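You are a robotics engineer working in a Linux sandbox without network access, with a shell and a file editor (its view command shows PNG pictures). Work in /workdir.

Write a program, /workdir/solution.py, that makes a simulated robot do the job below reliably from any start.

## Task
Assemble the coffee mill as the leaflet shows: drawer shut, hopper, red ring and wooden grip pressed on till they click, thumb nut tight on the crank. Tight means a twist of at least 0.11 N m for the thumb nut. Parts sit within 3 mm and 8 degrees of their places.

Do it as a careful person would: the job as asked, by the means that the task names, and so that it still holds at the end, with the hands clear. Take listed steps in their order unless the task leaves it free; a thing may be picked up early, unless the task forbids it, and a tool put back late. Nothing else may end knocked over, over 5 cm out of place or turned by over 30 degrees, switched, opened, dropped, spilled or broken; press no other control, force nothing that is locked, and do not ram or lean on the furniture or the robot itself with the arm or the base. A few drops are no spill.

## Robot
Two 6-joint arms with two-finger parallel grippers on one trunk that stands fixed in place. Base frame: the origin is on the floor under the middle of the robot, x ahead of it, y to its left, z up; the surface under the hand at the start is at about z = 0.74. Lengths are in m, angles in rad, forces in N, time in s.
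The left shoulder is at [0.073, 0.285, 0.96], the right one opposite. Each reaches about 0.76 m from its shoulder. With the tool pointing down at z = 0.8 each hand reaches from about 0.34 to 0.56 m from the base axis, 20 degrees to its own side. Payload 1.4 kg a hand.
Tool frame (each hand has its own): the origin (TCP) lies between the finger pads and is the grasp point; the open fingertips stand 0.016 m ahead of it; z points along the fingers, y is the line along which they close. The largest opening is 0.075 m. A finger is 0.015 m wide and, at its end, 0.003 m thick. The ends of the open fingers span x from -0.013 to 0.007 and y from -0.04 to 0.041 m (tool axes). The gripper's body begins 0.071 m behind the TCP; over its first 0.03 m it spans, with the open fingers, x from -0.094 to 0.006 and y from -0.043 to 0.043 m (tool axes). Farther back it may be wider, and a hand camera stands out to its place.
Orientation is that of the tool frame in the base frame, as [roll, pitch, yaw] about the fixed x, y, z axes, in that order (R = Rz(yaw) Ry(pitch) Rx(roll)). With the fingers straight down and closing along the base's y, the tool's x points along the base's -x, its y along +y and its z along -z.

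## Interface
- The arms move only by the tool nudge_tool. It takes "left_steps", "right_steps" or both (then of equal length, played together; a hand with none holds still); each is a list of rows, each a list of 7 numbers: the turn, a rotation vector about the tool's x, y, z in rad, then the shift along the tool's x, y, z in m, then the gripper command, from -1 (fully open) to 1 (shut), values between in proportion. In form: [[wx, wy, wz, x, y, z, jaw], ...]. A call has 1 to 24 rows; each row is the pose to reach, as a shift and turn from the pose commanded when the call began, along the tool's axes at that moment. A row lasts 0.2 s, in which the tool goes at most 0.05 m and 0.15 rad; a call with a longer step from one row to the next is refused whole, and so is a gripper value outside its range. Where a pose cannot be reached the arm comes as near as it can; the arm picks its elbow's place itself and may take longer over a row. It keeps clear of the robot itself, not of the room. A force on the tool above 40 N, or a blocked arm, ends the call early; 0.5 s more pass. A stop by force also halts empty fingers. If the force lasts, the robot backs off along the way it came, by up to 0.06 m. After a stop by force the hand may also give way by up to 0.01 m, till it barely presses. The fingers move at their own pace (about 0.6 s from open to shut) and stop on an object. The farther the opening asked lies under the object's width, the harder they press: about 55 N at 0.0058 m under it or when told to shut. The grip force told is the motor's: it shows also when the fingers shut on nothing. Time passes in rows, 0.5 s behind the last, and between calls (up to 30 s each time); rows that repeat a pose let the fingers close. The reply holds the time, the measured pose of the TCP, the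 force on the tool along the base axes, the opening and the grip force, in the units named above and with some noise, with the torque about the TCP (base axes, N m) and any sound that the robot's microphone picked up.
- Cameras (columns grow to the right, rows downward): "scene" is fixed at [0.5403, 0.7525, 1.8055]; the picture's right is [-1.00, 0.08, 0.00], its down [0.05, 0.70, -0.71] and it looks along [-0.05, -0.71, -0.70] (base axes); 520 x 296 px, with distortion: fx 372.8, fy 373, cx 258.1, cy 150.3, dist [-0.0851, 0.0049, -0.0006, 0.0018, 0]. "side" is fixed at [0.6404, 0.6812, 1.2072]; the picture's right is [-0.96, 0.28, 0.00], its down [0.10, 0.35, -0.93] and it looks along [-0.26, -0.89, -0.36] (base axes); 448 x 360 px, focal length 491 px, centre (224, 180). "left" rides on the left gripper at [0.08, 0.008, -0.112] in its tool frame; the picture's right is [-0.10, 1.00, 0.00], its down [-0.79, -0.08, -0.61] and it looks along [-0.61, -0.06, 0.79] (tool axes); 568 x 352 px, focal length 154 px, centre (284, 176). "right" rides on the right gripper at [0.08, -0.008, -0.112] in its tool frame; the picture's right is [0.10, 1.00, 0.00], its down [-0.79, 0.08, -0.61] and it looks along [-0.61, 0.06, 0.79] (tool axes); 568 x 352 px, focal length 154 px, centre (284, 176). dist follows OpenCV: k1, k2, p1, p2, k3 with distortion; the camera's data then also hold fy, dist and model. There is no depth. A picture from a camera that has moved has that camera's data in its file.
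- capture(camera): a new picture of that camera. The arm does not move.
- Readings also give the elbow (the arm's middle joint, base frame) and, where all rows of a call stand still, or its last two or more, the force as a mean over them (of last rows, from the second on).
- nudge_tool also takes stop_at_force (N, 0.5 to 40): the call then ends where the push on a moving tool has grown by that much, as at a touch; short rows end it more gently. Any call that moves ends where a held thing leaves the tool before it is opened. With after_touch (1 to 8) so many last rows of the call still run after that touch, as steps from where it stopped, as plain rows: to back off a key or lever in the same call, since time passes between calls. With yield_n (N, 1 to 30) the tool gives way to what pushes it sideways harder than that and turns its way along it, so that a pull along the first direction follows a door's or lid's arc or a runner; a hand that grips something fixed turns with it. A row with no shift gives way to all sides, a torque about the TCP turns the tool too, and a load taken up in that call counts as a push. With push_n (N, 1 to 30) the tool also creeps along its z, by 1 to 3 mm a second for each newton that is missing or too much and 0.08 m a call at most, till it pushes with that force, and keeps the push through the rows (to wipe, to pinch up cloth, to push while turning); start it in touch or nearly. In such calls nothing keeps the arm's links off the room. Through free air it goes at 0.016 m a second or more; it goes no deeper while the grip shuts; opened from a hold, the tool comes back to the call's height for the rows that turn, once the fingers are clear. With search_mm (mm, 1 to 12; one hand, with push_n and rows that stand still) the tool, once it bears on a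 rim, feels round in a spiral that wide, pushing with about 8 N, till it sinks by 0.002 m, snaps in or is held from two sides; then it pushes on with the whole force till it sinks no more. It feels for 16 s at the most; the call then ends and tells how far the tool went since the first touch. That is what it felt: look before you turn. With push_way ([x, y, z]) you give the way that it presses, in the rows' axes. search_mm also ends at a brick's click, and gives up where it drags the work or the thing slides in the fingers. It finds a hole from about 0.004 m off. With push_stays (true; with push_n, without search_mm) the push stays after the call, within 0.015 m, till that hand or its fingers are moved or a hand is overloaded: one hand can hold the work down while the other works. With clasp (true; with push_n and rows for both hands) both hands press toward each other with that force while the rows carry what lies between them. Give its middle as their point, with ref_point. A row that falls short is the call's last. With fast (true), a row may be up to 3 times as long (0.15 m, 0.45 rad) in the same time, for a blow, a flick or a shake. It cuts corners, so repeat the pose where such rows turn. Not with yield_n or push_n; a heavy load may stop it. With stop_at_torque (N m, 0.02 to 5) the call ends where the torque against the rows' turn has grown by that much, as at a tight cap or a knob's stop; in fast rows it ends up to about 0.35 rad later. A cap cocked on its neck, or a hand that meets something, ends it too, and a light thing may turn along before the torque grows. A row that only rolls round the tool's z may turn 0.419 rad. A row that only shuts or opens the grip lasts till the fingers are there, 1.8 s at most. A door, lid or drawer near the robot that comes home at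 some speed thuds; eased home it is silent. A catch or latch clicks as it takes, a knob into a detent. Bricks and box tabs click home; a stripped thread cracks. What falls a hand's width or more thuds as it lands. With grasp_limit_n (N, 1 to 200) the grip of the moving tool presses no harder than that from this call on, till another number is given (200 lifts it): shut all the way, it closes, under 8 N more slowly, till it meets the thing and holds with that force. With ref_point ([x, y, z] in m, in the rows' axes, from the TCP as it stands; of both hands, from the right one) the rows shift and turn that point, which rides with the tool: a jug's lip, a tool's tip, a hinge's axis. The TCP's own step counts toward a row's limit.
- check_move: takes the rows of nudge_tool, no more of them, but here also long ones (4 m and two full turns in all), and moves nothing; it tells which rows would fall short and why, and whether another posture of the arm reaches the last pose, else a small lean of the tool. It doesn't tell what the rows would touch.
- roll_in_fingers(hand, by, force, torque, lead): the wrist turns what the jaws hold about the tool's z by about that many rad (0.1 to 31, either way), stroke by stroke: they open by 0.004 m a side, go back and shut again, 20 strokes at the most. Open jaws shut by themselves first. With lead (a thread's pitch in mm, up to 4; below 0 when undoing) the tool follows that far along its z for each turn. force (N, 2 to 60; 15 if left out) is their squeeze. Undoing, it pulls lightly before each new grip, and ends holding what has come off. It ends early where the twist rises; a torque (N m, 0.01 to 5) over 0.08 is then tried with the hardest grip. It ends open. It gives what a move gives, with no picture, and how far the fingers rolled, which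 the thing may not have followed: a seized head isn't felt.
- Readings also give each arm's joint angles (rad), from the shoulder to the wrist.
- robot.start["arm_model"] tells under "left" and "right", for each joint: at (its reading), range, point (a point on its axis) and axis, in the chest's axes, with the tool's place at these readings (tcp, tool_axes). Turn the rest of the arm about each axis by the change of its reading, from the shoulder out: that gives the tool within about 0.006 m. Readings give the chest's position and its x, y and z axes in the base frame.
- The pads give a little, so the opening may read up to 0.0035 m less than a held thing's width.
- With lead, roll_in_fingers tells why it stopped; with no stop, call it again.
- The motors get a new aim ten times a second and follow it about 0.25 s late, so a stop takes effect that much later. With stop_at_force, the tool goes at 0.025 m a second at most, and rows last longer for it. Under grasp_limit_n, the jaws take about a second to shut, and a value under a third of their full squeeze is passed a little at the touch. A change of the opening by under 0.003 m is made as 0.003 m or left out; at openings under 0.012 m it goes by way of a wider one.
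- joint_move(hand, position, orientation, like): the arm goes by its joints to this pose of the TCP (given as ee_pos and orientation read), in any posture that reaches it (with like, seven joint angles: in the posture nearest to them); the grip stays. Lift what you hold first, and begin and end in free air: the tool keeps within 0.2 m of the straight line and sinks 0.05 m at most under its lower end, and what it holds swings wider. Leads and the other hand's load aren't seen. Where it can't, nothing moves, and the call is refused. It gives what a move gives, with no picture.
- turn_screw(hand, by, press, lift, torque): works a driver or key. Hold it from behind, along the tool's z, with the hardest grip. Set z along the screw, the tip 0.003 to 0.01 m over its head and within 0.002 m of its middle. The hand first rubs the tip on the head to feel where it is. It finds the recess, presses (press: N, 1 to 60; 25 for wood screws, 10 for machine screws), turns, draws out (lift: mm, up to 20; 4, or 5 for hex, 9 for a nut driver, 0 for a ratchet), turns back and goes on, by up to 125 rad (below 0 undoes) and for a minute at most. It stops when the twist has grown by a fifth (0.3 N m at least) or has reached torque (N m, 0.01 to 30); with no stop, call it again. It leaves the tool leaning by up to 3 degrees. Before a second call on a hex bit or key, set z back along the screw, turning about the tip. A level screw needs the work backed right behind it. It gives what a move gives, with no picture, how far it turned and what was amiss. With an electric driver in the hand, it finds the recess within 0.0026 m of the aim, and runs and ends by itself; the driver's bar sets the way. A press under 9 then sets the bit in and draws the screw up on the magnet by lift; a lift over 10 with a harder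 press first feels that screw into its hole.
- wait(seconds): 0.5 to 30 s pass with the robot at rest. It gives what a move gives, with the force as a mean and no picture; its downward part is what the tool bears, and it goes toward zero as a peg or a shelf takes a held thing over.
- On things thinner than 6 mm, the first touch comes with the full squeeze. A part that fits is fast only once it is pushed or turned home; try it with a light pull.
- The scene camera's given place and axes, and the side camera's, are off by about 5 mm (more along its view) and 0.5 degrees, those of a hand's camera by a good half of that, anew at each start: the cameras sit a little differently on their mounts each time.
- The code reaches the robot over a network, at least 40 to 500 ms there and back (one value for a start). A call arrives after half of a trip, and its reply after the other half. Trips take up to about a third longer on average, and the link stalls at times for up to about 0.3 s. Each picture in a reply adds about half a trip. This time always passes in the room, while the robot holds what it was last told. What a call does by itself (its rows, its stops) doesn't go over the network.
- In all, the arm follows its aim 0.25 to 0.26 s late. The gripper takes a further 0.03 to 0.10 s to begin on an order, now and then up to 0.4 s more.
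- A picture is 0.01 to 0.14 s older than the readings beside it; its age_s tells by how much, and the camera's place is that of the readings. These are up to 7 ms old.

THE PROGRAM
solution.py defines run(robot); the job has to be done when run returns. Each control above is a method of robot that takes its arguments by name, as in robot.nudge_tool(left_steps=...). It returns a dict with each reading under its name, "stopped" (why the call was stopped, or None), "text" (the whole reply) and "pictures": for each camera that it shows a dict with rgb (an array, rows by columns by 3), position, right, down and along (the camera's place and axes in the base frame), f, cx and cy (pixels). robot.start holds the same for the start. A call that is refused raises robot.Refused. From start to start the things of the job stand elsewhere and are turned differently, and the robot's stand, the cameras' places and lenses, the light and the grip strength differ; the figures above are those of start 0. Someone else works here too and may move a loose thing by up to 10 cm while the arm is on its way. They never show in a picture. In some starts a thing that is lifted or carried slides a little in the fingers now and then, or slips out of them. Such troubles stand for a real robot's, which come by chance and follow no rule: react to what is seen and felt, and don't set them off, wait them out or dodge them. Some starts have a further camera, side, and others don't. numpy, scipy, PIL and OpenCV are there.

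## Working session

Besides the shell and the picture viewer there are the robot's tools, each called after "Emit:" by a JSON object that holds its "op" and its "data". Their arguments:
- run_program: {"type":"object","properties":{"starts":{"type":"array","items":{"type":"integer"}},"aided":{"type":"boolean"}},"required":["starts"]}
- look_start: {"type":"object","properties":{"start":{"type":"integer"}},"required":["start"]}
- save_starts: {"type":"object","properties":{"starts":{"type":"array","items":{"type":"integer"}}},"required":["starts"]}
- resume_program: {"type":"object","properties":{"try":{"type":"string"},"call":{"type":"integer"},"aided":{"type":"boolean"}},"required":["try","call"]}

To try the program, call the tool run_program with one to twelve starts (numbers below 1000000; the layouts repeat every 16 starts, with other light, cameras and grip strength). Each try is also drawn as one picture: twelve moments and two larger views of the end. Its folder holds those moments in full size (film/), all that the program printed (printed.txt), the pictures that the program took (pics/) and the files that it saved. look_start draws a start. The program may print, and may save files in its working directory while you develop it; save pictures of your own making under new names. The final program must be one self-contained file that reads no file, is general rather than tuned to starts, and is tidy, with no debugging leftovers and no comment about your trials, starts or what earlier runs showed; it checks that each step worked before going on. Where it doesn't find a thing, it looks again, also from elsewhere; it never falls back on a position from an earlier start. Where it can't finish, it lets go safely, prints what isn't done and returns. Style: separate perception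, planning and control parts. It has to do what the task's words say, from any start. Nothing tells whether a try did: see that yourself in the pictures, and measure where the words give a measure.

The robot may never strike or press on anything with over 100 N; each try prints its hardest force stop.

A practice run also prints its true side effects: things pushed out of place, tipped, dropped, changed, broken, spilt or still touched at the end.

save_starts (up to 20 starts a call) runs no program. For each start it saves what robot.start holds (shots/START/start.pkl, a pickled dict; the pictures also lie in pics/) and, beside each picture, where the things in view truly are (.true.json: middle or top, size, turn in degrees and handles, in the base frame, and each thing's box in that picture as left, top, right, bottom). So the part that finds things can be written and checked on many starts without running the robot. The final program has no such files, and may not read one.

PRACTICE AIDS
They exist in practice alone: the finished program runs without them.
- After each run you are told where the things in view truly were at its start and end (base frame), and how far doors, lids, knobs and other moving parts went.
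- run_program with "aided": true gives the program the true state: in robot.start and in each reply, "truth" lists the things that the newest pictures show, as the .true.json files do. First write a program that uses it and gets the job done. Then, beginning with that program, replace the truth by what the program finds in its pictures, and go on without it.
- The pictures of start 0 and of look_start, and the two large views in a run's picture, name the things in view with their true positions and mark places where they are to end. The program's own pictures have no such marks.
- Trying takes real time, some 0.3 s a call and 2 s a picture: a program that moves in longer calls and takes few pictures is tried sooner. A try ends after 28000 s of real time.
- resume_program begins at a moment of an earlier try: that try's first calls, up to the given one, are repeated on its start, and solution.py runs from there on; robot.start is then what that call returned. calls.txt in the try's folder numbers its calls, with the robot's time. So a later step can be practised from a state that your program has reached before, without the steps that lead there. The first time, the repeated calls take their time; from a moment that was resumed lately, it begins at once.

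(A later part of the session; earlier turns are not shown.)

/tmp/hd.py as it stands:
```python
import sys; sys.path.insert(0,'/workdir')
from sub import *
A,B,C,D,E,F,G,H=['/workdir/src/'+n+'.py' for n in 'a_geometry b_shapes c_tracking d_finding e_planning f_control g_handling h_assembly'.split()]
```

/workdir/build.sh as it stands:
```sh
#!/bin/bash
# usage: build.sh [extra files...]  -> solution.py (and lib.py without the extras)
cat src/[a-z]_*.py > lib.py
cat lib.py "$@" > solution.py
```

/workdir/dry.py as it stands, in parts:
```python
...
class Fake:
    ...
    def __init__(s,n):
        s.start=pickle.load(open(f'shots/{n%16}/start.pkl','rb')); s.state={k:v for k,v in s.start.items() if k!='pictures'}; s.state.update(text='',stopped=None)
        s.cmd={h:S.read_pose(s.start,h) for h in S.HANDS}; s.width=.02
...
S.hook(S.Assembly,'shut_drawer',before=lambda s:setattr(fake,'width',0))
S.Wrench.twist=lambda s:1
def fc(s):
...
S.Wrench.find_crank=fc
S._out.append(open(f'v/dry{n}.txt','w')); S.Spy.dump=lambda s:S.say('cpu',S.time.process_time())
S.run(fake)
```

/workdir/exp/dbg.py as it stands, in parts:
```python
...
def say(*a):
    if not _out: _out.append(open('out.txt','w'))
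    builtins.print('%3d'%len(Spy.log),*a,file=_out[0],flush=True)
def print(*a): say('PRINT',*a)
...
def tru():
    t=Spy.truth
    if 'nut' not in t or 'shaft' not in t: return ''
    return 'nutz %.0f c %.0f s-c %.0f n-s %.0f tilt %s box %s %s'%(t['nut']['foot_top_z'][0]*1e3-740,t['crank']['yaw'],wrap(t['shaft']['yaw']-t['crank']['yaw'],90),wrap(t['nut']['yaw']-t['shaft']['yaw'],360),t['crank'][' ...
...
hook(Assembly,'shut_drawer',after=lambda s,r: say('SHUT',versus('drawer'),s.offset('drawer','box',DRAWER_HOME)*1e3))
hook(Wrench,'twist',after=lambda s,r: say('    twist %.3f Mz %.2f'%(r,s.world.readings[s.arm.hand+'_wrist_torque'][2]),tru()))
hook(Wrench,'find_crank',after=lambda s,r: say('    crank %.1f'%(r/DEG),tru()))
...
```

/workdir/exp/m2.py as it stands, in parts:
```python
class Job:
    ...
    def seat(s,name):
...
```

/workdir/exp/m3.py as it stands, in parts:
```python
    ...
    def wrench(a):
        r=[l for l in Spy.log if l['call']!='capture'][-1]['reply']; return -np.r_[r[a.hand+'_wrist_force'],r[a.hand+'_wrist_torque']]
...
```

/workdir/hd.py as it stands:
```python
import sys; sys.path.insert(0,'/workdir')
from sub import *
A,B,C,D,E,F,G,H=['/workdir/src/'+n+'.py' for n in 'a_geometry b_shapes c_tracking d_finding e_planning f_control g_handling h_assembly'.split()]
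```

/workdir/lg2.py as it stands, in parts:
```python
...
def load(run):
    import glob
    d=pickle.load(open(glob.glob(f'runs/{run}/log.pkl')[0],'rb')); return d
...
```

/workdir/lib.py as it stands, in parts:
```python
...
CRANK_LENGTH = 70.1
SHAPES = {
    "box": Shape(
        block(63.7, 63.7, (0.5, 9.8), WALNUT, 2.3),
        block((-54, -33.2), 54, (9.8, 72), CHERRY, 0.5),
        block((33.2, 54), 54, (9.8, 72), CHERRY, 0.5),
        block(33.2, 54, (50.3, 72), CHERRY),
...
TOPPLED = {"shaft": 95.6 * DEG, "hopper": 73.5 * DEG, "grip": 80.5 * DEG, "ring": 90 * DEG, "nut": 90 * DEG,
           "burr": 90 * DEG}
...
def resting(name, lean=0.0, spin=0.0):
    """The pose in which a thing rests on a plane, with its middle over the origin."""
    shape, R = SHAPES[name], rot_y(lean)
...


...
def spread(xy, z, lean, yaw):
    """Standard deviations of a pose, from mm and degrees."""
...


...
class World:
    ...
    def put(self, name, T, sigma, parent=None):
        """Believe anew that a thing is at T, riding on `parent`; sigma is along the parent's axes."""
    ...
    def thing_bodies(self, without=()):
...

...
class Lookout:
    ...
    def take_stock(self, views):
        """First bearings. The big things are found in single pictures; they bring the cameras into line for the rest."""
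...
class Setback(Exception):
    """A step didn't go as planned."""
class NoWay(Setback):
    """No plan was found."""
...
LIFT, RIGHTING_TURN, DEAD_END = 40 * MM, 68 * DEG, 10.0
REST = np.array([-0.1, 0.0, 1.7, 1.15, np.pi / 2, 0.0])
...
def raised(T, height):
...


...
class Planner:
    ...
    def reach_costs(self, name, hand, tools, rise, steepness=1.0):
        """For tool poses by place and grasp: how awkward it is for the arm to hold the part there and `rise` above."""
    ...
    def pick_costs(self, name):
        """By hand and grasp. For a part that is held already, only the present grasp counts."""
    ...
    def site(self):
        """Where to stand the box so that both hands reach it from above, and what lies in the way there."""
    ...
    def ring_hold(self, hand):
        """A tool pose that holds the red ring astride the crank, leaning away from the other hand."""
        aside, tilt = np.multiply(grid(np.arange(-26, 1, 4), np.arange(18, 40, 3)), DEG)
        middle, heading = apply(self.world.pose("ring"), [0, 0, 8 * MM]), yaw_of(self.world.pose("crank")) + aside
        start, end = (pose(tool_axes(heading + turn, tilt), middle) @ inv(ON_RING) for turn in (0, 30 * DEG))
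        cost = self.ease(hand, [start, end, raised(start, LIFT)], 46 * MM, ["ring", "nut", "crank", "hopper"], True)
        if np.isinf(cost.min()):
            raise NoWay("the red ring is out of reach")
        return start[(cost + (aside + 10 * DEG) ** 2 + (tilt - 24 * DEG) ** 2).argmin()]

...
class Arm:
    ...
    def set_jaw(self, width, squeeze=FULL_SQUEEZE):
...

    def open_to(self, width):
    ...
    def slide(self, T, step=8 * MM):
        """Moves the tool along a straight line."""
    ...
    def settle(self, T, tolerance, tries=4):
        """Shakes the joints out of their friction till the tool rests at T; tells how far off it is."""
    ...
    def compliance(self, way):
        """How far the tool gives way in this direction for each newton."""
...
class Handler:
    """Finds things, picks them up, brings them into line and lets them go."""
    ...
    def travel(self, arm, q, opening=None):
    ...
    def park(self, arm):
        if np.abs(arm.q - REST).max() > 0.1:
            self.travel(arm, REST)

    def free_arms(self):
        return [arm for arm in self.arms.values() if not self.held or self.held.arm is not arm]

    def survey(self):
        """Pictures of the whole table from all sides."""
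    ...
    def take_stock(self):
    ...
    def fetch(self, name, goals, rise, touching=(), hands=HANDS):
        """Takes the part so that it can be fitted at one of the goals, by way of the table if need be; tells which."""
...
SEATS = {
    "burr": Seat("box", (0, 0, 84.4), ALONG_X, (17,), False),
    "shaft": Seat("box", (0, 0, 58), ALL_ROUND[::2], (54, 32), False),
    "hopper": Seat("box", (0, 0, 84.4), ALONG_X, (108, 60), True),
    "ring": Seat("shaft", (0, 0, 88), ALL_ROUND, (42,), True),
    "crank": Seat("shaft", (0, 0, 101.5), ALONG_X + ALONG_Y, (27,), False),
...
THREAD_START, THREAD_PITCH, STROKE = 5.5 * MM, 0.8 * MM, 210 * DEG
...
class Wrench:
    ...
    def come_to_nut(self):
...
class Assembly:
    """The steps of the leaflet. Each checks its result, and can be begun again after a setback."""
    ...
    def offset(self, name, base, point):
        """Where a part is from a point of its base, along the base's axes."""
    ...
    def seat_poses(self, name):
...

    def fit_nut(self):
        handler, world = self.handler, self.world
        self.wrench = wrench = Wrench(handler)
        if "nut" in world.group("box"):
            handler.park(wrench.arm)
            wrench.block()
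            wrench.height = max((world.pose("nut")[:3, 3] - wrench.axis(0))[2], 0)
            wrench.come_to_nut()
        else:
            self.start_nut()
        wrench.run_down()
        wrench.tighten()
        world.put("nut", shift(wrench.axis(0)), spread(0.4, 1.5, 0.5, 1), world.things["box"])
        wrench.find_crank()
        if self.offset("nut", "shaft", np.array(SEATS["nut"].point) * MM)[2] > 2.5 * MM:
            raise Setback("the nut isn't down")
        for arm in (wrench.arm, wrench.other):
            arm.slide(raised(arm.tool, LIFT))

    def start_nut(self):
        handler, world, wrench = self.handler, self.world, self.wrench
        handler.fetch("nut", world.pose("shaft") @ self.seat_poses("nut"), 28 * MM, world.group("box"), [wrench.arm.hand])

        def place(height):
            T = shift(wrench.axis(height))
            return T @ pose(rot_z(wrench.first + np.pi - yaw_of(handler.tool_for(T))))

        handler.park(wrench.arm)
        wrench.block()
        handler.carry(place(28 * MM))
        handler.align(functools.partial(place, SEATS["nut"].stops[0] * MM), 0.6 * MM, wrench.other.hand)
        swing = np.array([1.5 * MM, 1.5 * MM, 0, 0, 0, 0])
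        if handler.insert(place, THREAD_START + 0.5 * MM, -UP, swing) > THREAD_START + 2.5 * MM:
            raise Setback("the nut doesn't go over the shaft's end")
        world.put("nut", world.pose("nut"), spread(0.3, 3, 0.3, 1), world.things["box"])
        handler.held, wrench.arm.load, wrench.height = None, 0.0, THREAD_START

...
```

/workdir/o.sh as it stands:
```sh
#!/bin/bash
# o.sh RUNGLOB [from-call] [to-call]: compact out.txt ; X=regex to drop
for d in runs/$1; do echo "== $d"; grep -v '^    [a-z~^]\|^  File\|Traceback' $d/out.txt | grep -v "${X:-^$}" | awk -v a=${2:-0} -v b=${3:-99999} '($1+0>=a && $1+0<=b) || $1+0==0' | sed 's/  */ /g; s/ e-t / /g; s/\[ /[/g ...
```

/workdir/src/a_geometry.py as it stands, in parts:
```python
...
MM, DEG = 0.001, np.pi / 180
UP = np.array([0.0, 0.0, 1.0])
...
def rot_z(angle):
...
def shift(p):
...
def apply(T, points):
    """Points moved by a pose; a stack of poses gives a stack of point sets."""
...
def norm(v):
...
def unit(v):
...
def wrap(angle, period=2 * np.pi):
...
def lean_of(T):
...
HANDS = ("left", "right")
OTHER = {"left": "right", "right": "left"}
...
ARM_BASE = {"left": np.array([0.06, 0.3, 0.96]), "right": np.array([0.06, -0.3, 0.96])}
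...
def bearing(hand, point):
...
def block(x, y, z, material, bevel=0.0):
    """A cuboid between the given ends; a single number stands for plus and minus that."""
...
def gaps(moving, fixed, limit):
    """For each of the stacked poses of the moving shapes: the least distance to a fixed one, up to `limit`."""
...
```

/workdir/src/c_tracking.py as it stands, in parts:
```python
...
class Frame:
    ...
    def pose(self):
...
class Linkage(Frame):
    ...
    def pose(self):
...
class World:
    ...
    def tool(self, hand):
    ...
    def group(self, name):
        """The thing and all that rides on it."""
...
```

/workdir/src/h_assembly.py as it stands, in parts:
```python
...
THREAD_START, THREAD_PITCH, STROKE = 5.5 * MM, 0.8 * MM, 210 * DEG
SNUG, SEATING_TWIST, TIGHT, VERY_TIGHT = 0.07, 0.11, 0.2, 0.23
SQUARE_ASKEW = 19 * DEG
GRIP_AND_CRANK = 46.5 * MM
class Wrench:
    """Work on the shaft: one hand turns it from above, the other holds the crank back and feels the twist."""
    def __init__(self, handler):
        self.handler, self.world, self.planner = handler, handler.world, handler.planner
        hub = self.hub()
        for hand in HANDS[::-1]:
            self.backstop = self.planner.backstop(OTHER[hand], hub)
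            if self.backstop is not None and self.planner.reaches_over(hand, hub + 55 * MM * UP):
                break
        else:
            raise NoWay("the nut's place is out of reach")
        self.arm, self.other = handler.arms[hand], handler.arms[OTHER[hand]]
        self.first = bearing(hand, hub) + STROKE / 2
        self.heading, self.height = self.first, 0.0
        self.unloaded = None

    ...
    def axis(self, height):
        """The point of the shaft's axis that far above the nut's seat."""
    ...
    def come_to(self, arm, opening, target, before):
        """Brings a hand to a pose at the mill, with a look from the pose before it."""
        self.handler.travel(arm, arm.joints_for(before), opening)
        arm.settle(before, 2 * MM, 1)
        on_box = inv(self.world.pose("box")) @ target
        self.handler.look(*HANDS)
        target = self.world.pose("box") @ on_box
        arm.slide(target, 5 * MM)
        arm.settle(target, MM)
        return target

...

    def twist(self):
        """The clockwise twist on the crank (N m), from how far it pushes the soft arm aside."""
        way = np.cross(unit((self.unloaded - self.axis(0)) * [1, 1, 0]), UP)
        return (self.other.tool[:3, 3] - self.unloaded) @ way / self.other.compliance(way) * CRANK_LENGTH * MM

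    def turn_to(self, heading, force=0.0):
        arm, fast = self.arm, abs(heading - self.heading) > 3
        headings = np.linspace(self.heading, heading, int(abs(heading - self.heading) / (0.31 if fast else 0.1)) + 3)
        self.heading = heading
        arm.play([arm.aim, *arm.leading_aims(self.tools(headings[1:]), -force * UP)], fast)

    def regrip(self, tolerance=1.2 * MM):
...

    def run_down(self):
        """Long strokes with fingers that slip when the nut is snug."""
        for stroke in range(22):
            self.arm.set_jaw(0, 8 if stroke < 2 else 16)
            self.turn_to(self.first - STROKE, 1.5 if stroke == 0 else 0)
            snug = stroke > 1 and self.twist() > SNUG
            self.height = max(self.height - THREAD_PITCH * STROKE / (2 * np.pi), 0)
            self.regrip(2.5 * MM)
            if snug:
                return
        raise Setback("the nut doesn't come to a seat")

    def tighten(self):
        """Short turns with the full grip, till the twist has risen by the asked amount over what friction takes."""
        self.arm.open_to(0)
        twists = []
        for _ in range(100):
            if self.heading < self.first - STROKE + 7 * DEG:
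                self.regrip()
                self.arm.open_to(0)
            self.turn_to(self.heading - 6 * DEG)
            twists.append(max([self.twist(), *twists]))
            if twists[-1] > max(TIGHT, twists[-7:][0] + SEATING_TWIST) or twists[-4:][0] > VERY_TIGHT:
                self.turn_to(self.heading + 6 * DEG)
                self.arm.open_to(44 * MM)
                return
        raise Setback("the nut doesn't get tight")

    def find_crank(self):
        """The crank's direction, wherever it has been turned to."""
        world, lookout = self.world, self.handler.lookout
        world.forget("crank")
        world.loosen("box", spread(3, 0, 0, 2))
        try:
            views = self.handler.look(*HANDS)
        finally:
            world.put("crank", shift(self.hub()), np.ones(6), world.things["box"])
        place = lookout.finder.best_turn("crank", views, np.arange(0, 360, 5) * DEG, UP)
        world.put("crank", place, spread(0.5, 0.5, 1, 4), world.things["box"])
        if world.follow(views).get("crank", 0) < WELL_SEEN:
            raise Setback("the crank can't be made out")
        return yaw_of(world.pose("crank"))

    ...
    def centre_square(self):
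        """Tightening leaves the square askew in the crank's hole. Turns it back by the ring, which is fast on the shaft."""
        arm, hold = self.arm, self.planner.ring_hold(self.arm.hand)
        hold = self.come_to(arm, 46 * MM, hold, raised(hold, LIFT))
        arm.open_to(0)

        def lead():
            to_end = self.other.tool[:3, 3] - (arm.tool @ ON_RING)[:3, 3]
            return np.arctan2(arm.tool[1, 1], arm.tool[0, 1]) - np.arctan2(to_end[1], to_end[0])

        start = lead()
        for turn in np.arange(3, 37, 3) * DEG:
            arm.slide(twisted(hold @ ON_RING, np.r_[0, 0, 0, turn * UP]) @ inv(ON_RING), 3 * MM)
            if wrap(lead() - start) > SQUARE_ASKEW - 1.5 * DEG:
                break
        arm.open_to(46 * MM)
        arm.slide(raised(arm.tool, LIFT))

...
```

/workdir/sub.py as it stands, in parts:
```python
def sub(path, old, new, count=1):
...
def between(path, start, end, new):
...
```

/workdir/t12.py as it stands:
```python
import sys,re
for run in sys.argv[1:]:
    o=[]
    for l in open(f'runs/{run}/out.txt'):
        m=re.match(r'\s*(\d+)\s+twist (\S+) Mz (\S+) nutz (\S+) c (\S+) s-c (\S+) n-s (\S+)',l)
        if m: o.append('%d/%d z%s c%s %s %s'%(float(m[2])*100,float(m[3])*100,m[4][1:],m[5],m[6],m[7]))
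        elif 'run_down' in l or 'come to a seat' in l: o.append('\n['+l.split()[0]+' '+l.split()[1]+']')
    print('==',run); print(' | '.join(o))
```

```bash
cd /workdir && python3 t12.py 021_start10 021_start4 021_start7 | sed -E 's/ z[0-9]+ c-?[0-9]+//g'; python3 - <<'E'
import pickle,numpy as np, lib as S
np.set_printoptions(precision=1,suppress=True,linewidth=200)
for run,a,b in (('021_start0',478,516),('021_start2',528,570)):
    d=pickle.load(open(f'runs/{run}/log.pkl','rb'))
    print(run)
    for i in range(a-75,b):
        e=d['log'][i]; r=e['reply']
        if 'left_ee_pos' not in r: continue
        t={x['name']:x for x in r.get('truth',[])}
        if r['left_ee_pos'][2]<.93 and r['left_grip_width']<.008 and (i%7==0 or 'left_steps' in e['args'] or r['stopped']): print(i,'L' if 'left_steps' in e['args'] else ' ',np.array(r['left_ee_pos'])*1e3,t.get('crank',{}).get('yaw'),t.get('thumb nut',{}).get('foot_top_z'),'w %.1f'%(r['right_grip_width']*1e3),r['stopped'] or '')
E
```

```text
== 021_start10
-1/3 -3 153 | -1/5 -1 -56 | -1/3 -3 97 | -1/2 -2 -111 | -1/8 -4 42 | -1/4 -7 -164 | -1/5 -9 -11 | -1/3 -12 143 | 5/19 -13 -38 | 7/17 -14 -128 | 
[372 run_down] | 4/14 -15 -131 | 5/12 -15 -136 | 5/11 -15 -142 | 5/13 -14 -148 | 6/17 -14 -154 | 7/16 -14 -160 | 9/20 -14 -165 | 9/18 -14 -170 | 10/22 -14 -176 | 10/22 -15 179 | 10/21 -15 174 | 10/19 -15 168 | 11/19 -15 162 | 11/17 -14 157 | 11/24 -14 152 | 11/19 -14 149 | 11/22 -15 144 | 11/28 -15 139 | 12/27 -15 133 | 13/27 -16 132 | 15/31 -16 131 | 17/41 -18 132 | 19/37 -20 131 | 23/49 -22 131
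== 021_start4
0/0 -2 55 | 0/5 -2 -153 | 0/5 -2 -2 | 0/1 -3 150 | 0/1 -3 -56 | 0/5 -5 98 | 0/5 -7 -108 | 0/6 -10 46 | 0/8 -13 -161 | 7/14 -13 172 | 
[448 run_down] | 5/5 -12 166 | 5/6 -12 160 | 5/12 -12 154 | 6/8 -12 148 | 6/7 -13 144 | 6/10 -13 137 | 7/14 -13 132 | 7/14 -12 126 | 7/11 -12 120 | 7/12 -13 115 | 7/17 -13 109 | 8/18 -13 103 | 9/18 -12 97 | 9/18 -12 91 | 10/19 -13 86 | 10/17 -13 80 | 10/16 -13 74 | 11/19 -13 68 | 10/16 -13 62 | 10/22 -13 56 | 11/23 -13 50 | 11/22 -13 45 | 12/19 -13 40 | 13/19 -13 33 | 14/21 -14 29 | 15/25 -13 23 | 15/19 -13 17 | 16/21 -14 12 | 16/25 -13 6 | 17/22 -13 0 | 17/27 -13 -6 | 17/32 -13 -12 | 18/32 -13 -17 | 19/33 -13 -23 | 10/26 -14 -23 | 12/34 -14 -27 | 13/32 -13 -32 | 14/30 -14 -36 | 15/35 -14 -40 | 16/28 -13 -45 | 18/35 -14 -49 | 18/34 -14 -54 | 19/32 -14 -59 | 20/36 -14 -62 | 20/38 -14 -68 | 22/46 -14 -74 | 22/36 -14 -76 | 23/34 -14 -82 | 25/48 -14 -84 | 27/51 -16 -83 | 27/41 -16 -84
== 021_start7
1/2 -2 -108 | 1/5 -2 45 | 1/-1 -2 -163 | 1/3 -3 -9 | 1/6 -2 143 | 1/3 -3 -64 | 1/7 -5 91 | 1/6 -8 -116 | 2/4 -11 38 | 3/12 -13 -166 | 6/15 -13 161 | 8/18 -13 154 | 
[521 run_down] | 7/16 -13 155 | 8/15 -13 153 | 8/20 -14 149 | 9/14 -13 143 | 9/13 -13 138 | 9/20 -13 132 | 9/18 -13 126 | 10/19 -14 121 | 10/18 -13 116 | 10/19 -13 110 | 11/18 -13 104 | 11/22 -13 100 | 11/19 -13 95 | 11/22 -14 90 | 11/22 -14 85 | 12/23 -14 79 | 12/25 -14 73 | 12/30 -13 67 | 13/24 -14 63 | 13/34 -14 58 | 14/20 -13 53 | 14/21 -14 48 | 14/24 -14 42 | 15/20 -14 36 | 15/23 -14 31 | 15/21 -15 26 | 15/16 -15 20 | 16/17 -15 14 | 16/26 -15 8 | 16/20 -15 2 | 16/20 -15 -4 | 16/22 -14 -9 | 16/25 -15 -14 | 16/18 -15 -20 | 10/16 -16 -20 | 11/19 -15 -22 | 12/25 -15 -27 | 13/22 -15 -30 | 13/20 -15 -33 | 14/28 -15 -34 | 16/33 -17 -33 | 19/37 -18 -33 | 21/40 -20 -33 | 23/51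 -22 -34 | 24/37 -24 -34 | 24/33 -25 -34 | 24/22 -25 -34
021_start0
403 L [323.4  62.2 899.7] -106.0 [0.984, 1.011] w 21.5 
427   [321.5  61.9 898.3] 89.0 [0.915, 0.934] w 36.0 
434   [321.4  61.8 898. ] 90.0 [0.913, 0.932] w 22.4 
441   [321.4  61.9 897.8] 90.0 [0.911, 0.931] w 36.0 
448   [324.8  61.9 897.1] 87.0 [0.91, 0.929] w 22.1 
455   [324.7  62.1 897.8] 88.0 [0.91, 0.929] w 36.3 
462   [326.   62.4 897.6] 88.0 [0.91, 0.929] w 0.0 stopped in row 14 (right hand): the held thing left the tool; the commanded pose is now the measured one
463 L [320.8  99.8 906.2] 88.0 [0.91, 0.929] w 0.0 
475 L [324.8  61.  914.9] 87.0 [0.909, 0.929] w 74.6 
476 L [324.7  60.3 915. ] 87.0 [0.909, 0.929] w 74.6 
477 L [325.   60.6 913.6] 87.0 [0.909, 0.929] w 74.6 
478 L [324.5  60.8 912.9] 87.0 [0.909, 0.929] w 74.6 
479 L [323.   61.  912.6] 88.0 [0.909, 0.929] w 74.6 
483   [322.5  61.  912.4] 89.0 [0.909, 0.929] w 43.6 
490   [316.3  64.2 884.7] -115.0 [0.91, 0.929] w 35.6 
497   [316.6  64.  884.2] 126.0 [0.91, 0.929] w 21.8 
504   [316.3  63.9 883.6] -142.0 [0.91, 0.929] w 35.6 
511   [316.2  63.8 883.2] -50.0 [0.91, 0.929] w 35.6 
021_start2
455   [322.5  32.9 889.7] 89.0 [0.91, 0.929] w 22.4 
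462   [325.9  32.8 889. ] 85.0 [0.91, 0.929] w 21.8 
469   [325.3  33.  889.4] 86.0 [0.91, 0.929] w 36.1 
470   [325.8  33.3 889.3] 91.0 [0.91, 0.929] w 0.0 stopped in row 12 (right hand): the held thing left the tool; the commanded pose is now the measured one
471 L [320.3  71.9 898.1] 91.0 [0.91, 0.929] w 0.0 
483 L [322.8  33.5 893.2] 91.0 [0.91, 0.929] w 74.8 
484 L [323.6  33.3 891.7] 91.0 [0.91, 0.929] w 74.8 
485 L [322.7  33.7 892.2] 91.0 [0.91, 0.929] w 74.8 
486 L [323.4  34.5 893.5] 91.0 [0.91, 0.929] w 74.8 
490   [323.4  34.4 893.9] 91.0 [0.91, 0.929] w 43.8 
497   [325.3  34.6 893.4] 86.0 [0.91, 0.929] w 22.6 
504   [326.4  34.5 893.7] 86.0 [0.91, 0.929] w 36.0 
511   [327.4  35.  894. ] 86.0 [0.91, 0.929] w 0.0 stopped in row 12 (right hand): the held thing left the tool; the commanded pose is now the measured one
512 L [323.7  72.4 905.8] 85.0 [0.91, 0.929] w 0.0 
524 L [328.   32.5 909.9] 84.0 [0.91, 0.929] w 75.0 
525 L [328.1  32.6 909.9] 83.0 [0.91, 0.929] w 75.0 
526 L [328.1  32.6 908.7] 84.0 [0.909, 0.929] w 75.0 
527 L [327.7  32.8 907.6] 84.0 [0.909, 0.929] w 75.0 
528 L [326.7  32.8 907.3] 85.0 [0.909, 0.929] w 75.0 
532   [326.7  32.7 907.3] 85.0 [0.909, 0.929] w 44.0 
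539   [322.9  35.7 879.8] -62.0 [0.91, 0.929] w 22.2 
546   [321.   35.3 878.3] 37.0 [0.91, 0.929] w 35.8 
553   [319.9  35.1 877.3] 130.0 [0.91, 0.929] w 21.8 
560   [319.4  35.  876.5] -134.0 [0.91, 0.929] w 36.2 
567   [318.8  35.1 875.9] -41.0 [0.91, 0.929] w 36.2 
```

```bash
cd /workdir && grep -n "readings" src/c_tracking.py | head; python3 - <<'E'
from hd import *
import re
for p in (E,H):
    s=open(p).read().replace("ON_RING","ON_NUT").replace("ring_hold","nut_hold"); open(p,'w').write(s)
sub(E,"holds the red ring astride","holds the nut astride")
sub(E,'apply(self.world.pose("ring"), [0, 0, 8 * MM])','apply(self.world.pose("nut"), [0, 0, 6 * MM])')
sub(E,'raise NoWay("the red ring is out of reach")','raise NoWay("the nut is out of reach")')
sub(H,"SNUG, SEATING_TWIST, TIGHT, VERY_TIGHT = 0.07, 0.11, 0.2, 0.23\nSQUARE_ASKEW = 19 * DEG","TIGHT, SLIP_LEVER = 0.11, 6.9 * MM\nSQUARE_ASKEW = 17 * DEG")
sub(H,"""        hub = self.hub()
        for hand in HANDS[::-1]:""","""        if "nut" in self.world.group("box"):
            self.find_crank()
        hub = self.hub()
        for hand in HANDS[::-1]:""")
sub(H,"""        arm.settle(target, MM)
        return target""","""        if arm.settle(target, MM, 1) > 6 * MM:
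            raise Setback("something is in the %s hand's way" % arm.hand)
        arm.settle(target, MM, 3)
        return target""")
between(H,"    def twist(self):","    def turn_to(",'''    def twist(self):
        """The clockwise twist (N m): at least, from how far the crank pushes the soft arm aside; and as the wrist reads it."""
        way = np.cross(unit((self.unloaded - self.axis(0)) * [1, 1, 0]), UP)
        least = (self.other.tool[:3, 3] - self.unloaded) @ way / self.other.compliance(way) * CRANK_LENGTH * MM
        return least, self.world.readings[self.arm.hand + "_wrist_torque"][2]

''')
between(H,"    def run_down(self):","    def find_crank(",'''    def run_down(self):
        """Long strokes with fingers that slip when the nut is snug."""
        stiff_strokes = 0
        for stroke in range(20):
            self.arm.set_jaw(0, 8 if stroke < 2 else 16)
            self.turn_to(self.first - STROKE, 1.5 if stroke == 0 else 0)
            least, read = self.twist()
            stiff_strokes += read > 0.1
            self.height = max(self.height - THREAD_PITCH * STROKE / (2 * np.pi), 0)
            self.regrip(2.5 * MM)
            if stroke > 1 and (least > 0.05 or stiff_strokes > 1):
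                return
        raise Setback("the nut doesn't come to a seat")

    def tighten(self):
        """Short turns with the full grip, till the twist rises sharply or stays at what the fingers can hold."""
        self.arm.open_to(0)
        near_slipping = 0.9 * SLIP_LEVER * min(self.world.readings[self.arm.hand + "_grip_force"], 58)
        peaks, hard_turns = [self.twist()[0]] * 2, 0
        for _ in range(70):
            if self.heading < self.first - STROKE + 7 * DEG:
                self.regrip()
                self.arm.open_to(0)
            self.turn_to(self.heading - 6 * DEG)
            least, read = self.twist()
            peaks.append(max(least, peaks[-1]))
            hard_turns += read > near_slipping
            if least > TIGHT and read > near_slipping and (peaks[-1] > peaks[-3] + 0.04 or hard_turns > 5):
                break
        self.turn_to(self.heading + 6 * DEG)
        self.arm.open_to(44 * MM)
        if peaks[-1] < TIGHT:
            raise Setback("the nut doesn't get tight")

''')
sub(H,"Turns it back by the ring, which is fast on the shaft.","Turns it back by the nut, which takes the shaft along.")
sub('exp/dbg.py',"say('    twist %.3f Mz %.2f'%(r,s.world.readings[s.arm.hand+'_wrist_torque'][2]),tru())","say('    twist %.3f Mz %.2f'%r,tru())")
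sub('dry.py',"S.Wrench.twist=lambda s:1","S.Wrench.twist=lambda s:(1,1)")
E
sed -n '/def twist/,/def regrip/p' src/h_assembly.py; X='twist\|aligned\|lifted' W=170 ./o.sh 021_start2 120 200; X='twist' ./o.sh 021_start7 45 165;  X='twist' ./o.sh 021_start10 400 415
```

```text
34:    def __init__(self, camera, picture, readings):
35:        self.camera, self.readings = camera, readings
271:        self.take_readings(start)
312:    def take_readings(self, reply):
313:        self.readings = reply
330:        """The joint readings at which the tool truly is at T (one pose or a stack)."""
336:        """An arm's pieces from the fingers up, where they truly are for one or many joint readings."""
    def twist(self):
        """The clockwise twist (N m): at least, from how far the crank pushes the soft arm aside; and as the wrist reads it."""
        way = np.cross(unit((self.unloaded - self.axis(0)) * [1, 1, 0]), UP)
        least = (self.other.tool[:3, 3] - self.unloaded) @ way / self.other.compliance(way) * CRANK_LENGTH * MM
        return least, self.world.readings[self.arm.hand + "_wrist_torque"][2]

    def turn_to(self, heading, force=0.0):
        arm, fast = self.arm, abs(heading - self.heading) > 3
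        headings = np.linspace(self.heading, heading, int(abs(heading - self.heading) / (0.31 if fast else 0.1)) + 3)
        self.heading = heading
        arm.play([arm.aim, *arm.leading_aims(self.tools(headings[1:]), -force * UP)], fast)

    def regrip(self, tolerance=1.2 * MM):
== runs/021_start2
158 inserted left 3.2 burr [3.5 2.7 3.8] yaw 0 tilt 0/1 foot 84
159 Setback in trying to fit the burr: the burr doesn't go home
162 PICK burr left cost 0.0 tilt 12 width 38 from [302.5 -20.3] goal [302.2 -23.2 824.4] yaw 14
174 look left right hopper 0.50
178 look left right hopper 0.48
183 inserted left -1.2 burr [3.1 2.3 -0.5] yaw 1 tilt 0/0 foot 84
188 SEATED burr [3.6 2.8 -0.4] yaw 0 tilt 1/0 foot 84 match 0.84 [0.6 -0.6 83.4]
188 PICK shaft left cost 0.7 tilt 30 width 8 from [628.1 363.2] goal [301.8 -22.7 798.] yaw -15
== runs/021_start7
 50 PICK drawer right cost 5.4 tilt 52 width 8 from [767.7 -121.2] goal [540. 89.7 740.] yaw 180
 61 Setback in trying to shut the drawer: the fingers didn't get the drawer
 64 PICK drawer right cost 5.7 tilt 54 width 8 from [766.4 -121.8] goal [480. 119.7 740.] yaw 180
 67 look right drawer 0.16
 70 find 0.82 col 0.71 4 drawer [-1.1 4.3 0.6] yaw 0 tilt 0/0 foot 0
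 70 Setback in trying to shut the drawer: the drawer isn't where it was
 72 PICK drawer right cost 5.5 tilt 54 width 8 from [766.9 -163.] goal [540. 89.7 740.] yaw 180
 85 lifted w 7.0 drawer [-3.6 2.8 0.8] yaw 0 tilt 1/0 foot 37
 95 PICK drawer left cost 0.0 tilt 12 width 12 from [542.1 91.7] goal [418. 72.9 751.] yaw 135
111 lifted w 11.3 drawer [-4.6 4.2 0.6] yaw 0 tilt 0/0 foot 40
115 aligned [-1.3 0.5 1.1] drawer [-2.2 4.8 0.6] yaw 0 tilt 1/2 foot 15 box [-3.3 2.6 0.2] y
122 aligned [-0.9 -0.1 -0.7] drawer [-2.4 4.9 0.7] yaw -0 tilt 1/2 foot 12 box [-3.3 2.6 0.2] y
130 inserted left 43.4 drawer [-2.7 2.8 0.7] yaw 0 tilt 0/1 foot 10
145 look left right left 0.44
145 SHUT drawer [-2.8 4. 0.4] yaw 0 tilt 0/0 foot 10 [-0.4 -0.6 -0.1]
145 PICK burr right cost 1.1 tilt 30 width 38 from [663. -241.4] goal [322.7 -21.9 824.4] yaw 135
149 look right burr 0.04
152 find 0.00 col 0.68 4 burr [-2.5 3.2 0.2] yaw 19 tilt 0/0 foot 0
152 find 0.51 col 0.61 4 burr [-301.8 -149. 16.5] yaw 51 tilt 84/0 foot 0
152 find 0.00 col 0.55 4 burr [7. -4.2 16.8] yaw 55 tilt 83/0 foot 0
152 find 0.00 col 0.54 4 burr [-288.3 -143.6 0.2] yaw -83 tilt 0/0 foot 0
152 Setback in trying to fit the burr: the burr isn't where it was
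159 find 0.79 col 0.71 4 burr [-2.6 3.5 0.2] yaw 0 tilt 0/0 foot 0
159 find 0.50 col 0.61 4 burr [-298.4 -149.9 15.6] yaw -74 tilt 90/0 foot 0
159 PICK burr right cost 0.4 tilt 18 width 38 from [608.4 -287.5] goal [323.1 -22.4 824.4] yaw 135
== runs/021_start10
401 crank 54.2 nutz 170 c 55 s-c -23 n-s 132 tilt 0 box [0.301, 0.004] 165.0
403 PICK grip right cost 0.1 tilt 18 width 30 from [595.5 -332.4] goal [339.9 58.5 910.3] yaw 54
403 Setback in trying to put the grip on: no free path for the left arm
408 PICK grip right cost 0.1 tilt 18 width 30 from [595.5 -332.4] goal [339.9 58.5 910.3] yaw 54
```

```bash
cd /workdir && python3 - <<'E'
from hd import *
between(H,"    def fit_nut(self):","    def start_nut(",'''    def fit_nut(self):
        handler, world = self.handler, self.world
        self.wrench = wrench = Wrench(handler)
        if "nut" in world.group("box"):
            handler.park(wrench.arm)
            wrench.block()
            wrench.height = np.clip((world.pose("nut")[:3, 3] - wrench.axis(0))[2], 0, THREAD_START)
            wrench.come_to_nut()
        else:
            self.start_nut()
        wrench.run_down()
        wrench.tighten()
        world.put("nut", shift(wrench.axis(0)), spread(0.4, 1.5, 0.5, 1), world.things["box"])
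        wrench.find_crank()
        if self.offset("nut", "shaft", np.array(SEATS["nut"].point) * MM)[2] > 2.5 * MM:
            raise Setback("the nut isn't down")
        for arm in (wrench.arm, wrench.other):
            arm.slide(raised(arm.tool, LIFT))

''')
sub(G,'''        if np.abs(arm.q - REST).max() > 0.1:
            self.travel(arm, REST)
''','''        if np.abs(arm.q - REST).max() > 0.1:
            try:
                self.travel(arm, REST)
            except NoWay:
                self.travel(self.arms[OTHER[arm.hand]], REST)
                self.travel(arm, REST)
''')
E
./build.sh exp/dbg.py; python3 pc.py 021_start7 52 70 drawer | cut -c1-200; X='twist\|aligned' ./o.sh 021_start0 20 110
```

```text
52 r 17 [ 715. -126.  111.] yaw -150 w 33.8 F [-5. -2.  0.] dra [ 769. -125.   22.] -127/0
53 cap right
54 r 15 [ 711. -128.  103.] yaw -150 w 33.8 F [0. 0. 0.] dra [ 769. -125.   22.] -127/0
55 r 5 [ 711. -126.   70.] yaw -150 w 33.8 F [-0. -0.  1.] dra [ 769. -125.   22.] -127/0
56 cap right
57 r 15 [ 711. -128.   63.] yaw -150 w 33.8 F [ 1.  1. -1.] dra [ 769. -125.   22.] -127/0
58 r 15 [ 712. -126.   60.] yaw -150 w 33.8 F [ 3.  1. -0.] dra [ 769. -125.   22.] -127/0
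59 r 15 [ 710. -125.   60.] yaw -150 w 33.8 F [ 1. -0.  0.] dra [ 769. -125.   22.] -127/0
60 r 15 [ 712. -125.   65.] yaw -150 w 33.8 F [-3. -0.  0.] dra [ 769. -125.   22.] -127/0
61 r 2 [ 717. -123.   73.] yaw -149 w 0.0 F [-1. -0.  1.] dra [ 768. -167.   22.] -177/0
62 r 2 [ 716. -124.   70.] yaw -149 w 19.9 F [2. 0. 0.] dra [ 768. -167.   22.] -177/0
63 r 13 [ 716. -125.  166.] yaw -149 w 19.9 F [-1.  1. -1.] dra [ 768. -167.   22.] -177/0
64 r 2 [ 717. -125.  167.] yaw -149 w 74.6 F [ 4.  1. -0.] dra [ 768. -167.   22.] -177/0
65 r 2 [ 717. -125.  168.] yaw -149 w 34.1 F [ 4. -0.  0.] dra [ 768. -167.   22.] -177/0
66 r 4 [ 715. -126.  113.] yaw -133 w 34.1 F [-3. -0.  0.] dra [ 768. -167.   22.] -177/0
67 cap right
68 cap left
69 cap scene
70 cap side
== runs/021_start0
 28 STOCK missing [] 1 box yaw box [-1.4 4.5 0.8] yaw 0 tilt 0/0 foot 0
 28 PICK box right cost 0.4 tilt 6 width 55 from [484.6 -104.6] goal [300. 0. 740.] yaw 165
 42 lifted w 53.1 box [-1.8 4.3 1.7] yaw 0 tilt 0/0 foot 35
 43 >> stopped in row 14 (right hand): the held thing left the tool; the commanded pose is now the measured one
 43 Setback in trying to stand the box ready: stopped in row 14 (right hand): the held thing left the tool; the commanded pose is now the measured one
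 51 find 0.88 col 0.85 4 box [-2.9 5.5 0.1] yaw 0 tilt 0/0 foot 0
 51 find 0.87 col 0.83 4 box [-3. 5.7 0.1] yaw 0 tilt 0/0 foot 0
 51 PICK box left cost 0.3 tilt 12 width 55 from [350.1 -15.5] goal [300. 0. 740.] yaw 165
 64 lifted w 54.8 box [-2.1 6.2 1.1] yaw -1 tilt 1/1 foot 35
 72 PICK drawer right cost 1.5 tilt 42 width 12 from [594.6 -202.1] goal [479.7 150.2 740.] yaw 60
 88 lifted w 11.2 drawer [-2.4 4.2 1.3] yaw -0 tilt 1/0 foot 36
 97 PICK drawer left cost 0.5 tilt 12 width 12 from [479.4 151.8] goal [335.6 131.1 751.] yaw 165
101 look left drawer 0.07
104 find 0.84 col 0.72 4 drawer [-0.2 6.4 0.7] yaw 0 tilt 0/0 foot 0
104 Setback in trying to shut the drawer: the drawer isn't where it was
107 PICK drawer left cost 0.9 tilt 0 width 12 from [519.5 191.6] goal [335.7 130.9 751.1] yaw 165
```

```bash
cd /workdir && cat > dry4.py <<'E'
import sys,pickle,time
name,count=sys.argv[1],int(sys.argv[2]); sys.argv=[0,'10']
src=open('dry.py').read().replace("S.run(fake)","").replace("v/dry{n}.txt","v/dry_{name}.txt")
exec(src)
order=['drawer','burr','shaft','hopper','ring','crank','nut','grip']
for k in range(count):
    rng=np.random.default_rng(k); n=int(rng.integers(16)); fake.__init__(n)
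    h=S.Handler(fake); h.take_stock(); w=h.world; a=S.Assembly(h)
    plan,inway=h.planner.site(); w.put('box',plan.goal,np.ones(6))
    for p in order[:order.index(name)]:
        T=w.pose('box')@S.shift(S.DRAWER_HOME) if p=='drawer' else w.pose(S.SEATS[p].base)@a.seat_poses(p)[0]
        w.put(p,T,np.ones(6),w.things['box'])
    for _ in range(50):
        xy=w.pose(name)[:2,3]+rng.normal(size=2)*.04
        T=S.pose(S.rot_z(rng.uniform(0,6.28)),np.r_[xy,S.TABLE_Z])@S.resting(name,S.TOPPLED[name],rng.uniform(0,6.28) if name=='hopper' else np.pi/2*(name=='burr'))
        if S.gaps([(S.SHAPES[name],T[None])],w.thing_bodies([name]),.01)[0]>.002: break
    w.put(name,T,np.ones(6)); log=[]
    op=h.pick
    def pick(nm,p): log.append('%s%.1f/%d'%(p.hand[0],p.cost,np.degrees(S.lean_of(p.goal)))); op(nm,p)
    h.pick=pick; t0=time.time(); seat=S.SEATS[name]
    for tr in range(3):
        try: h.fetch(name,w.pose(seat.base)@a.seat_poses(name),seat.stops[0]*1e-3+.014,w.group('box')); log.append('OK'); break
        except S.Setback as e: log.append('!'+str(e)[:24])
    hand=min(S.HANDS,key=lambda x:np.linalg.norm(xy-S.ARM_BASE[x][:2]))
    print(name,k,'L%d'%n,(xy*1e3).round(),'d%.0f'%(np.linalg.norm(xy-S.ARM_BASE[hand][:2])*1e3),'axis %.0f'%np.degrees(S.wrap(np.arctan2(T[1,2],T[0,2])-S.bearing(hand,xy))),*log,'%.0fs'%(time.time()-t0),flush=True)
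E
export OMP_NUM_THREADS=1; echo shaft hopper grip nut ring burr | tr ' ' '\n' | xargs -P2 -I{} sh -c 'timeout 185 python3 dry4.py {} 7 > v/top_{}.txt 2>&1'; cat v/top_*.txt | cut -c1-170
```

```text
burr 0 L13 [578. 261.] d519 axis 10 !the burr is out of reach !the burr is out of reach !the burr is out of reach 31s
burr 1 L7 [ 698. -232.] d642 axis -25 !the burr is out of reach !the burr is out of reach !the burr is out of reach 31s
burr 2 L13 [562. 218.] d509 axis 42 !the burr is out of reach !the burr is out of reach !the burr is out of reach 29s
burr 3 L12 [407. 143.] d381 axis -126 l4.8/21 l0.1/0 OK 11s
burr 4 L11 [405.  62.] d419 axis 64 l3.5/21 l0.0/0 OK 11s
burr 5 L10 [401. 264.] d343 axis 109 l1.2/21 l0.0/0 OK 9s
burr 6 L7 [ 614. -251.] d557 axis -122 r1.6/21 r0.0/0 OK 10s
grip 0 L13 [356.  61.] d380 axis 45 l1.0/12 l0.0/0 OK 12s
grip 1 L7 [ 593. -403.] d543 axis -8 r10.1/80 r1.0/12 r0.0/0 OK 22s
grip 2 L13 [433.  81.] d433 axis 98 l0.9/12 l0.0/0 OK 12s
grip 3 L12 [ 611. -117.] d580 axis -169 r1.1/12 r0.1/0 OK 13s
grip 4 L11 [ 500. -148.] d465 axis 10 r9.9/80 r0.7/12 r0.0/0 OK 24s
grip 5 L10 [ 545. -336.] d486 axis 107 r1.0/12 r0.0/0 OK 13s
grip 6 L7 [ 509. -422.] d465 axis -102 r0.9/12 r0.0/0 OK 13s
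hopper 0 L13 [663. 149.] d621 axis 20 !the hopper is out of rea !the hopper is out of rea !the hopper is out of rea 10s
hopper 1 L7 [ 371. -367.] d318 axis -7 r3.5/5 l0.1/0 OK 4s
hopper 2 L13 [647. 106.] d618 axis 51 !the hopper is out of rea !the hopper is out of rea !the hopper is out of rea 11s
hopper 3 L12 [ 482. -120.] d459 axis 34 l1.1/0 OK 0s
hopper 4 L11 [ 531. -307.] d471 axis 30 !the hopper is out of rea !the hopper is out of rea !the hopper is out of rea 10s
hopper 5 L10 [ 314. -159.] d291 axis 74 r4.9/5 l0.3/0 OK 7s
hopper 6 L7 [ 409. -482.] d394 axis 162 r2.1/5 l0.3/0 OK 5s
nut 0 L13 [502. -43.] d511 axis -24 r10.2/90 r1.2/21 r0.5/0 OK 22s
nut 1 L7 [ 497. -535.] d496 axis 10 r10.0/90 r1.5/21 r0.7/0 OK 21s
nut 2 L13 [486. -86.] d477 axis 6 r10.0/90 r1.2/21 r0.5/0 OK 22s
nut 3 L12 [ 514. -145.] d479 axis -169 r1.9/21 r0.9/0 OK 10s
nut 4 L11 [ 379. -178.] d341 axis 8 r2.0/21 r0.8/0 OK 13s
nut 5 L10 [ 440. -263.] d382 axis 97 r1.6/21 r0.8/0 OK 12s
nut 6 L7 [ 535. -650.] d590 axis 171 r1.8/21 r0.7/0 OK 12s
ring 0 L13 [638. -30.] d638 axis -19 r10.8/90 l0.8/21 l0.0/0 OK 26s
ring 1 L7 [ 483. -260.] d425 axis -24 r10.0/90 r0.7/21 r0.0/0 OK 25s
ring 2 L13 [622. -73.] d606 axis 11 r10.5/90 r0.7/21 r0.0/0 OK 24s
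ring 3 L12 [ 357. -143.] d336 axis -178 r1.3/21 r0.0/0 OK 14s
ring 4 L11 [ 712. -216.] d657 axis 22 r10.8/90 r0.7/21 r0.0/0 OK 24s
ring 5 L10 [ 374. -302.] d314 axis 103 r1.6/21 r0.0/0 OK 12s
ring 6 L7 [ 521. -375.] d467 axis 144 r1.2/21 r0.0/0 OK 12s
shaft 0 L13 [587. 469.] d553 axis -164 !the shaft is out of reac !the shaft is out of reac !the shaft is out of reac 8s
shaft 1 L7 [721.  -3.] d725 axis -38 !the shaft is out of reac !the shaft is out of reac !the shaft is out of reac 8s
shaft 2 L13 [709. 454.] d667 axis 54 !the shaft is out of reac !the shaft is out of reac !the shaft is out of reac 9s
shaft 3 L12 [519. 182.] d474 axis -136 !the shaft is out of reac !the shaft is out of reac !the shaft is out of reac 8s
shaft 4 L11 [501. 276.] d442 axis 32 l8.0/95 l6.0/0 OK 3s
shaft 5 L10 [518. 170.] d476 axis 119 !the shaft is out of reac !the shaft is out of reac !the shaft is out of reac 9s
shaft 6 L7 [ 740. -145.] d697 axis 122 !the shaft is out of reac !the shaft is out of reac !the shaft is out of reac 8s
```

```bash
cd /workdir && python3 - <<'E'
s=open('dry4.py').read()
s=s.replace("    h.pick=pick;","""    P=h.planner; tools=(w.pose(name)@P.grasps[name].approach)[None]
    log.append('reach %s free %s gap %.0f'%([int(np.isfinite(P.reach_costs(name,x,tools,S.LIFT,.3)).sum()) for x in S.HANDS],[int(np.isfinite(c).sum()) for c in P.pick_costs(name).values()],1e3*S.gaps([(S.SHAPES[name],T[None])],w.thing_bodies([name]),.1)[0]))
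    h.pick=pick;""").replace("range(3):","range(1):")
open('dry4.py','w').write(s)
E
export OMP_NUM_THREADS=1; echo shaft hopper burr | tr ' ' '\n' | xargs -P2 -I{} sh -c 'timeout 185 python3 dry4.py {} 14 > v/top_{}.txt 2>&1'; cat v/top_{shaft,hopper,burr}.txt | cut -c1-170
```

```text
shaft 0 L13 [587. 469.] d553 axis -164 reach [0, 0] free [0, 0] gap 30 !the shaft is out of reac 3s
shaft 1 L7 [721.  -3.] d725 axis -38 reach [0, 0] free [0, 0] gap 9 !the shaft is out of reac 3s
shaft 2 L13 [709. 454.] d667 axis 54 reach [0, 0] free [0, 0] gap 16 !the shaft is out of reac 3s
shaft 3 L12 [519. 182.] d474 axis -136 reach [0, 0] free [0, 0] gap 19 !the shaft is out of reac 3s
shaft 4 L11 [501. 276.] d442 axis 32 reach [20, 0] free [16, 0] gap 12 l8.0/95 l6.0/0 OK 4s
shaft 5 L10 [518. 170.] d476 axis 119 reach [22, 0] free [0, 0] gap 15 !the shaft is out of reac 3s
shaft 6 L7 [ 740. -145.] d697 axis 122 reach [0, 0] free [0, 0] gap 28 !the shaft is out of reac 4s
shaft 7 L15 [ 727. -198.] d675 axis -7 reach [0, 1] free [0, 0] gap 4 !the shaft is out of reac 3s
shaft 8 L11 [455. 155.] d420 axis -56 reach [27, 0] free [26, 0] gap 16 l7.9/95 l6.0/0 OK 4s
shaft 9 L6 [576. 166.] d533 axis 17 reach [7, 0] free [7, 0] gap 20 l7.9/95 l6.1/0 OK 4s
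shaft 10 L12 [633.  91.] d610 axis 70 reach [0, 0] free [0, 0] gap 13 !the shaft is out of reac 4s
shaft 11 L2 [688. 355.] d630 axis -127 reach [0, 0] free [0, 0] gap 14 !the shaft is out of reac 3s
shaft 12 L9 [587. 127.] d555 axis -101 reach [10, 0] free [10, 0] gap 26 l10.8/95 l6.2/0 OK 4s
shaft 13 L14 [497. 322.] d437 axis 91 reach [37, 0] free [37, 0] gap 58 l6.2/0 OK 0s
hopper 0 L13 [663. 149.] d621 axis 20 reach [0, 0] free [0, 0] gap 100 !the hopper is out of rea 4s
hopper 1 L7 [ 371. -367.] d318 axis -7 reach [0, 7] free [0, 7] gap 61 r3.5/5 l0.1/0 OK 5s
hopper 2 L13 [647. 106.] d618 axis 51 reach [0, 0] free [0, 0] gap 100 !the hopper is out of rea 5s
hopper 3 L12 [ 482. -120.] d459 axis 34 reach [67, 0] free [41, 0] gap 7 l1.1/0 OK 0s
hopper 4 L11 [ 531. -307.] d471 axis 30 reach [0, 0] free [0, 0] gap 34 !the hopper is out of rea 5s
hopper 5 L10 [ 314. -159.] d291 axis 74 reach [94, 110] free [25, 7] gap 43 r4.9/5 l0.3/0 OK 8s
hopper 6 L7 [ 409. -482.] d394 axis 162 reach [0, 91] free [0, 86] gap 48 r2.1/5 l0.3/0 OK 6s
hopper 7 L15 [ 443. -302.] d383 axis 81 reach [103, 92] free [29, 92] gap 61 r1.3/0 OK 0s
hopper 8 L11 [ 485. -428.] d444 axis -59 reach [0, 34] free [0, 34] gap 100 r6.4/5 r0.7/0 OK 4s
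hopper 9 L6 [ 619. -286.] d559 axis -82 reach [0, 62] free [0, 19] gap 30 r2.3/5 r0.1/0 OK 5s
hopper 10 L12 [462. -70.] d463 axis 24 reach [44, 0] free [44, 0] gap 38 l2.4/5 l0.2/0 OK 5s
hopper 11 L2 [ 580. -259.] d522 axis 6 reach [0, 0] free [0, 0] gap 100 !the hopper is out of rea 4s
hopper 12 L9 [ 557. -198.] d507 axis 53 reach [38, 15] free [38, 15] gap 94 r1.7/5 l0.2/0 OK 5s
hopper 13 L14 [ 478. -208.] d428 axis 82 reach [27, 52] free [19, 42] gap 14 l2.4/5 l0.1/0 OK 5s
burr 0 L13 [578. 261.] d519 axis 10 reach [0, 0] free [0, 0] gap 75 !the burr is out of reach 11s
burr 1 L7 [ 698. -232.] d642 axis -25 reach [0, 0] free [0, 0] gap 77 !the burr is out of reach 12s
burr 2 L13 [562. 218.] d509 axis 42 reach [0, 0] free [0, 0] gap 60 !the burr is out of reach 12s
burr 3 L12 [407. 143.] d381 axis -126 reach [83, 31] free [3, 0] gap 56 l4.8/21 l0.1/0 OK 13s
burr 4 L11 [405.  62.] d419 axis 64 reach [17, 0] free [4, 0] gap 16 l3.5/21 l0.0/0 OK 13s
burr 5 L10 [401. 264.] d343 axis 109 reach [83, 0] free [83, 0] gap 100 l1.2/21 l0.0/0 OK 11s
burr 6 L7 [ 614. -251.] d557 axis -122 reach [0, 52] free [0, 43] gap 53 r1.6/21 r0.0/0 OK 13s
burr 7 L15 [700. -23.] d697 axis 58 reach [0, 0] free [0, 0] gap 81 !the burr is out of reach 13s
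burr 8 L11 [448.  33.] d471 axis -153 reach [36, 27] free [3, 0] gap 16 l4.7/21 l0.1/0 OK 12s
burr 9 L6 [662. 192.] d611 axis -70 reach [0, 0] free [0, 0] gap 35 !the burr is out of reach 12s
burr 10 L12 [480.  95.] d467 axis 80 reach [26, 0] free [22, 0] gap 48 l0.9/21 l0.0/0 OK 13s
burr 11 L2 [464. 216.] d413 axis 22 reach [0, 0] free [0, 0] gap 25 !the burr is out of reach 11s
```

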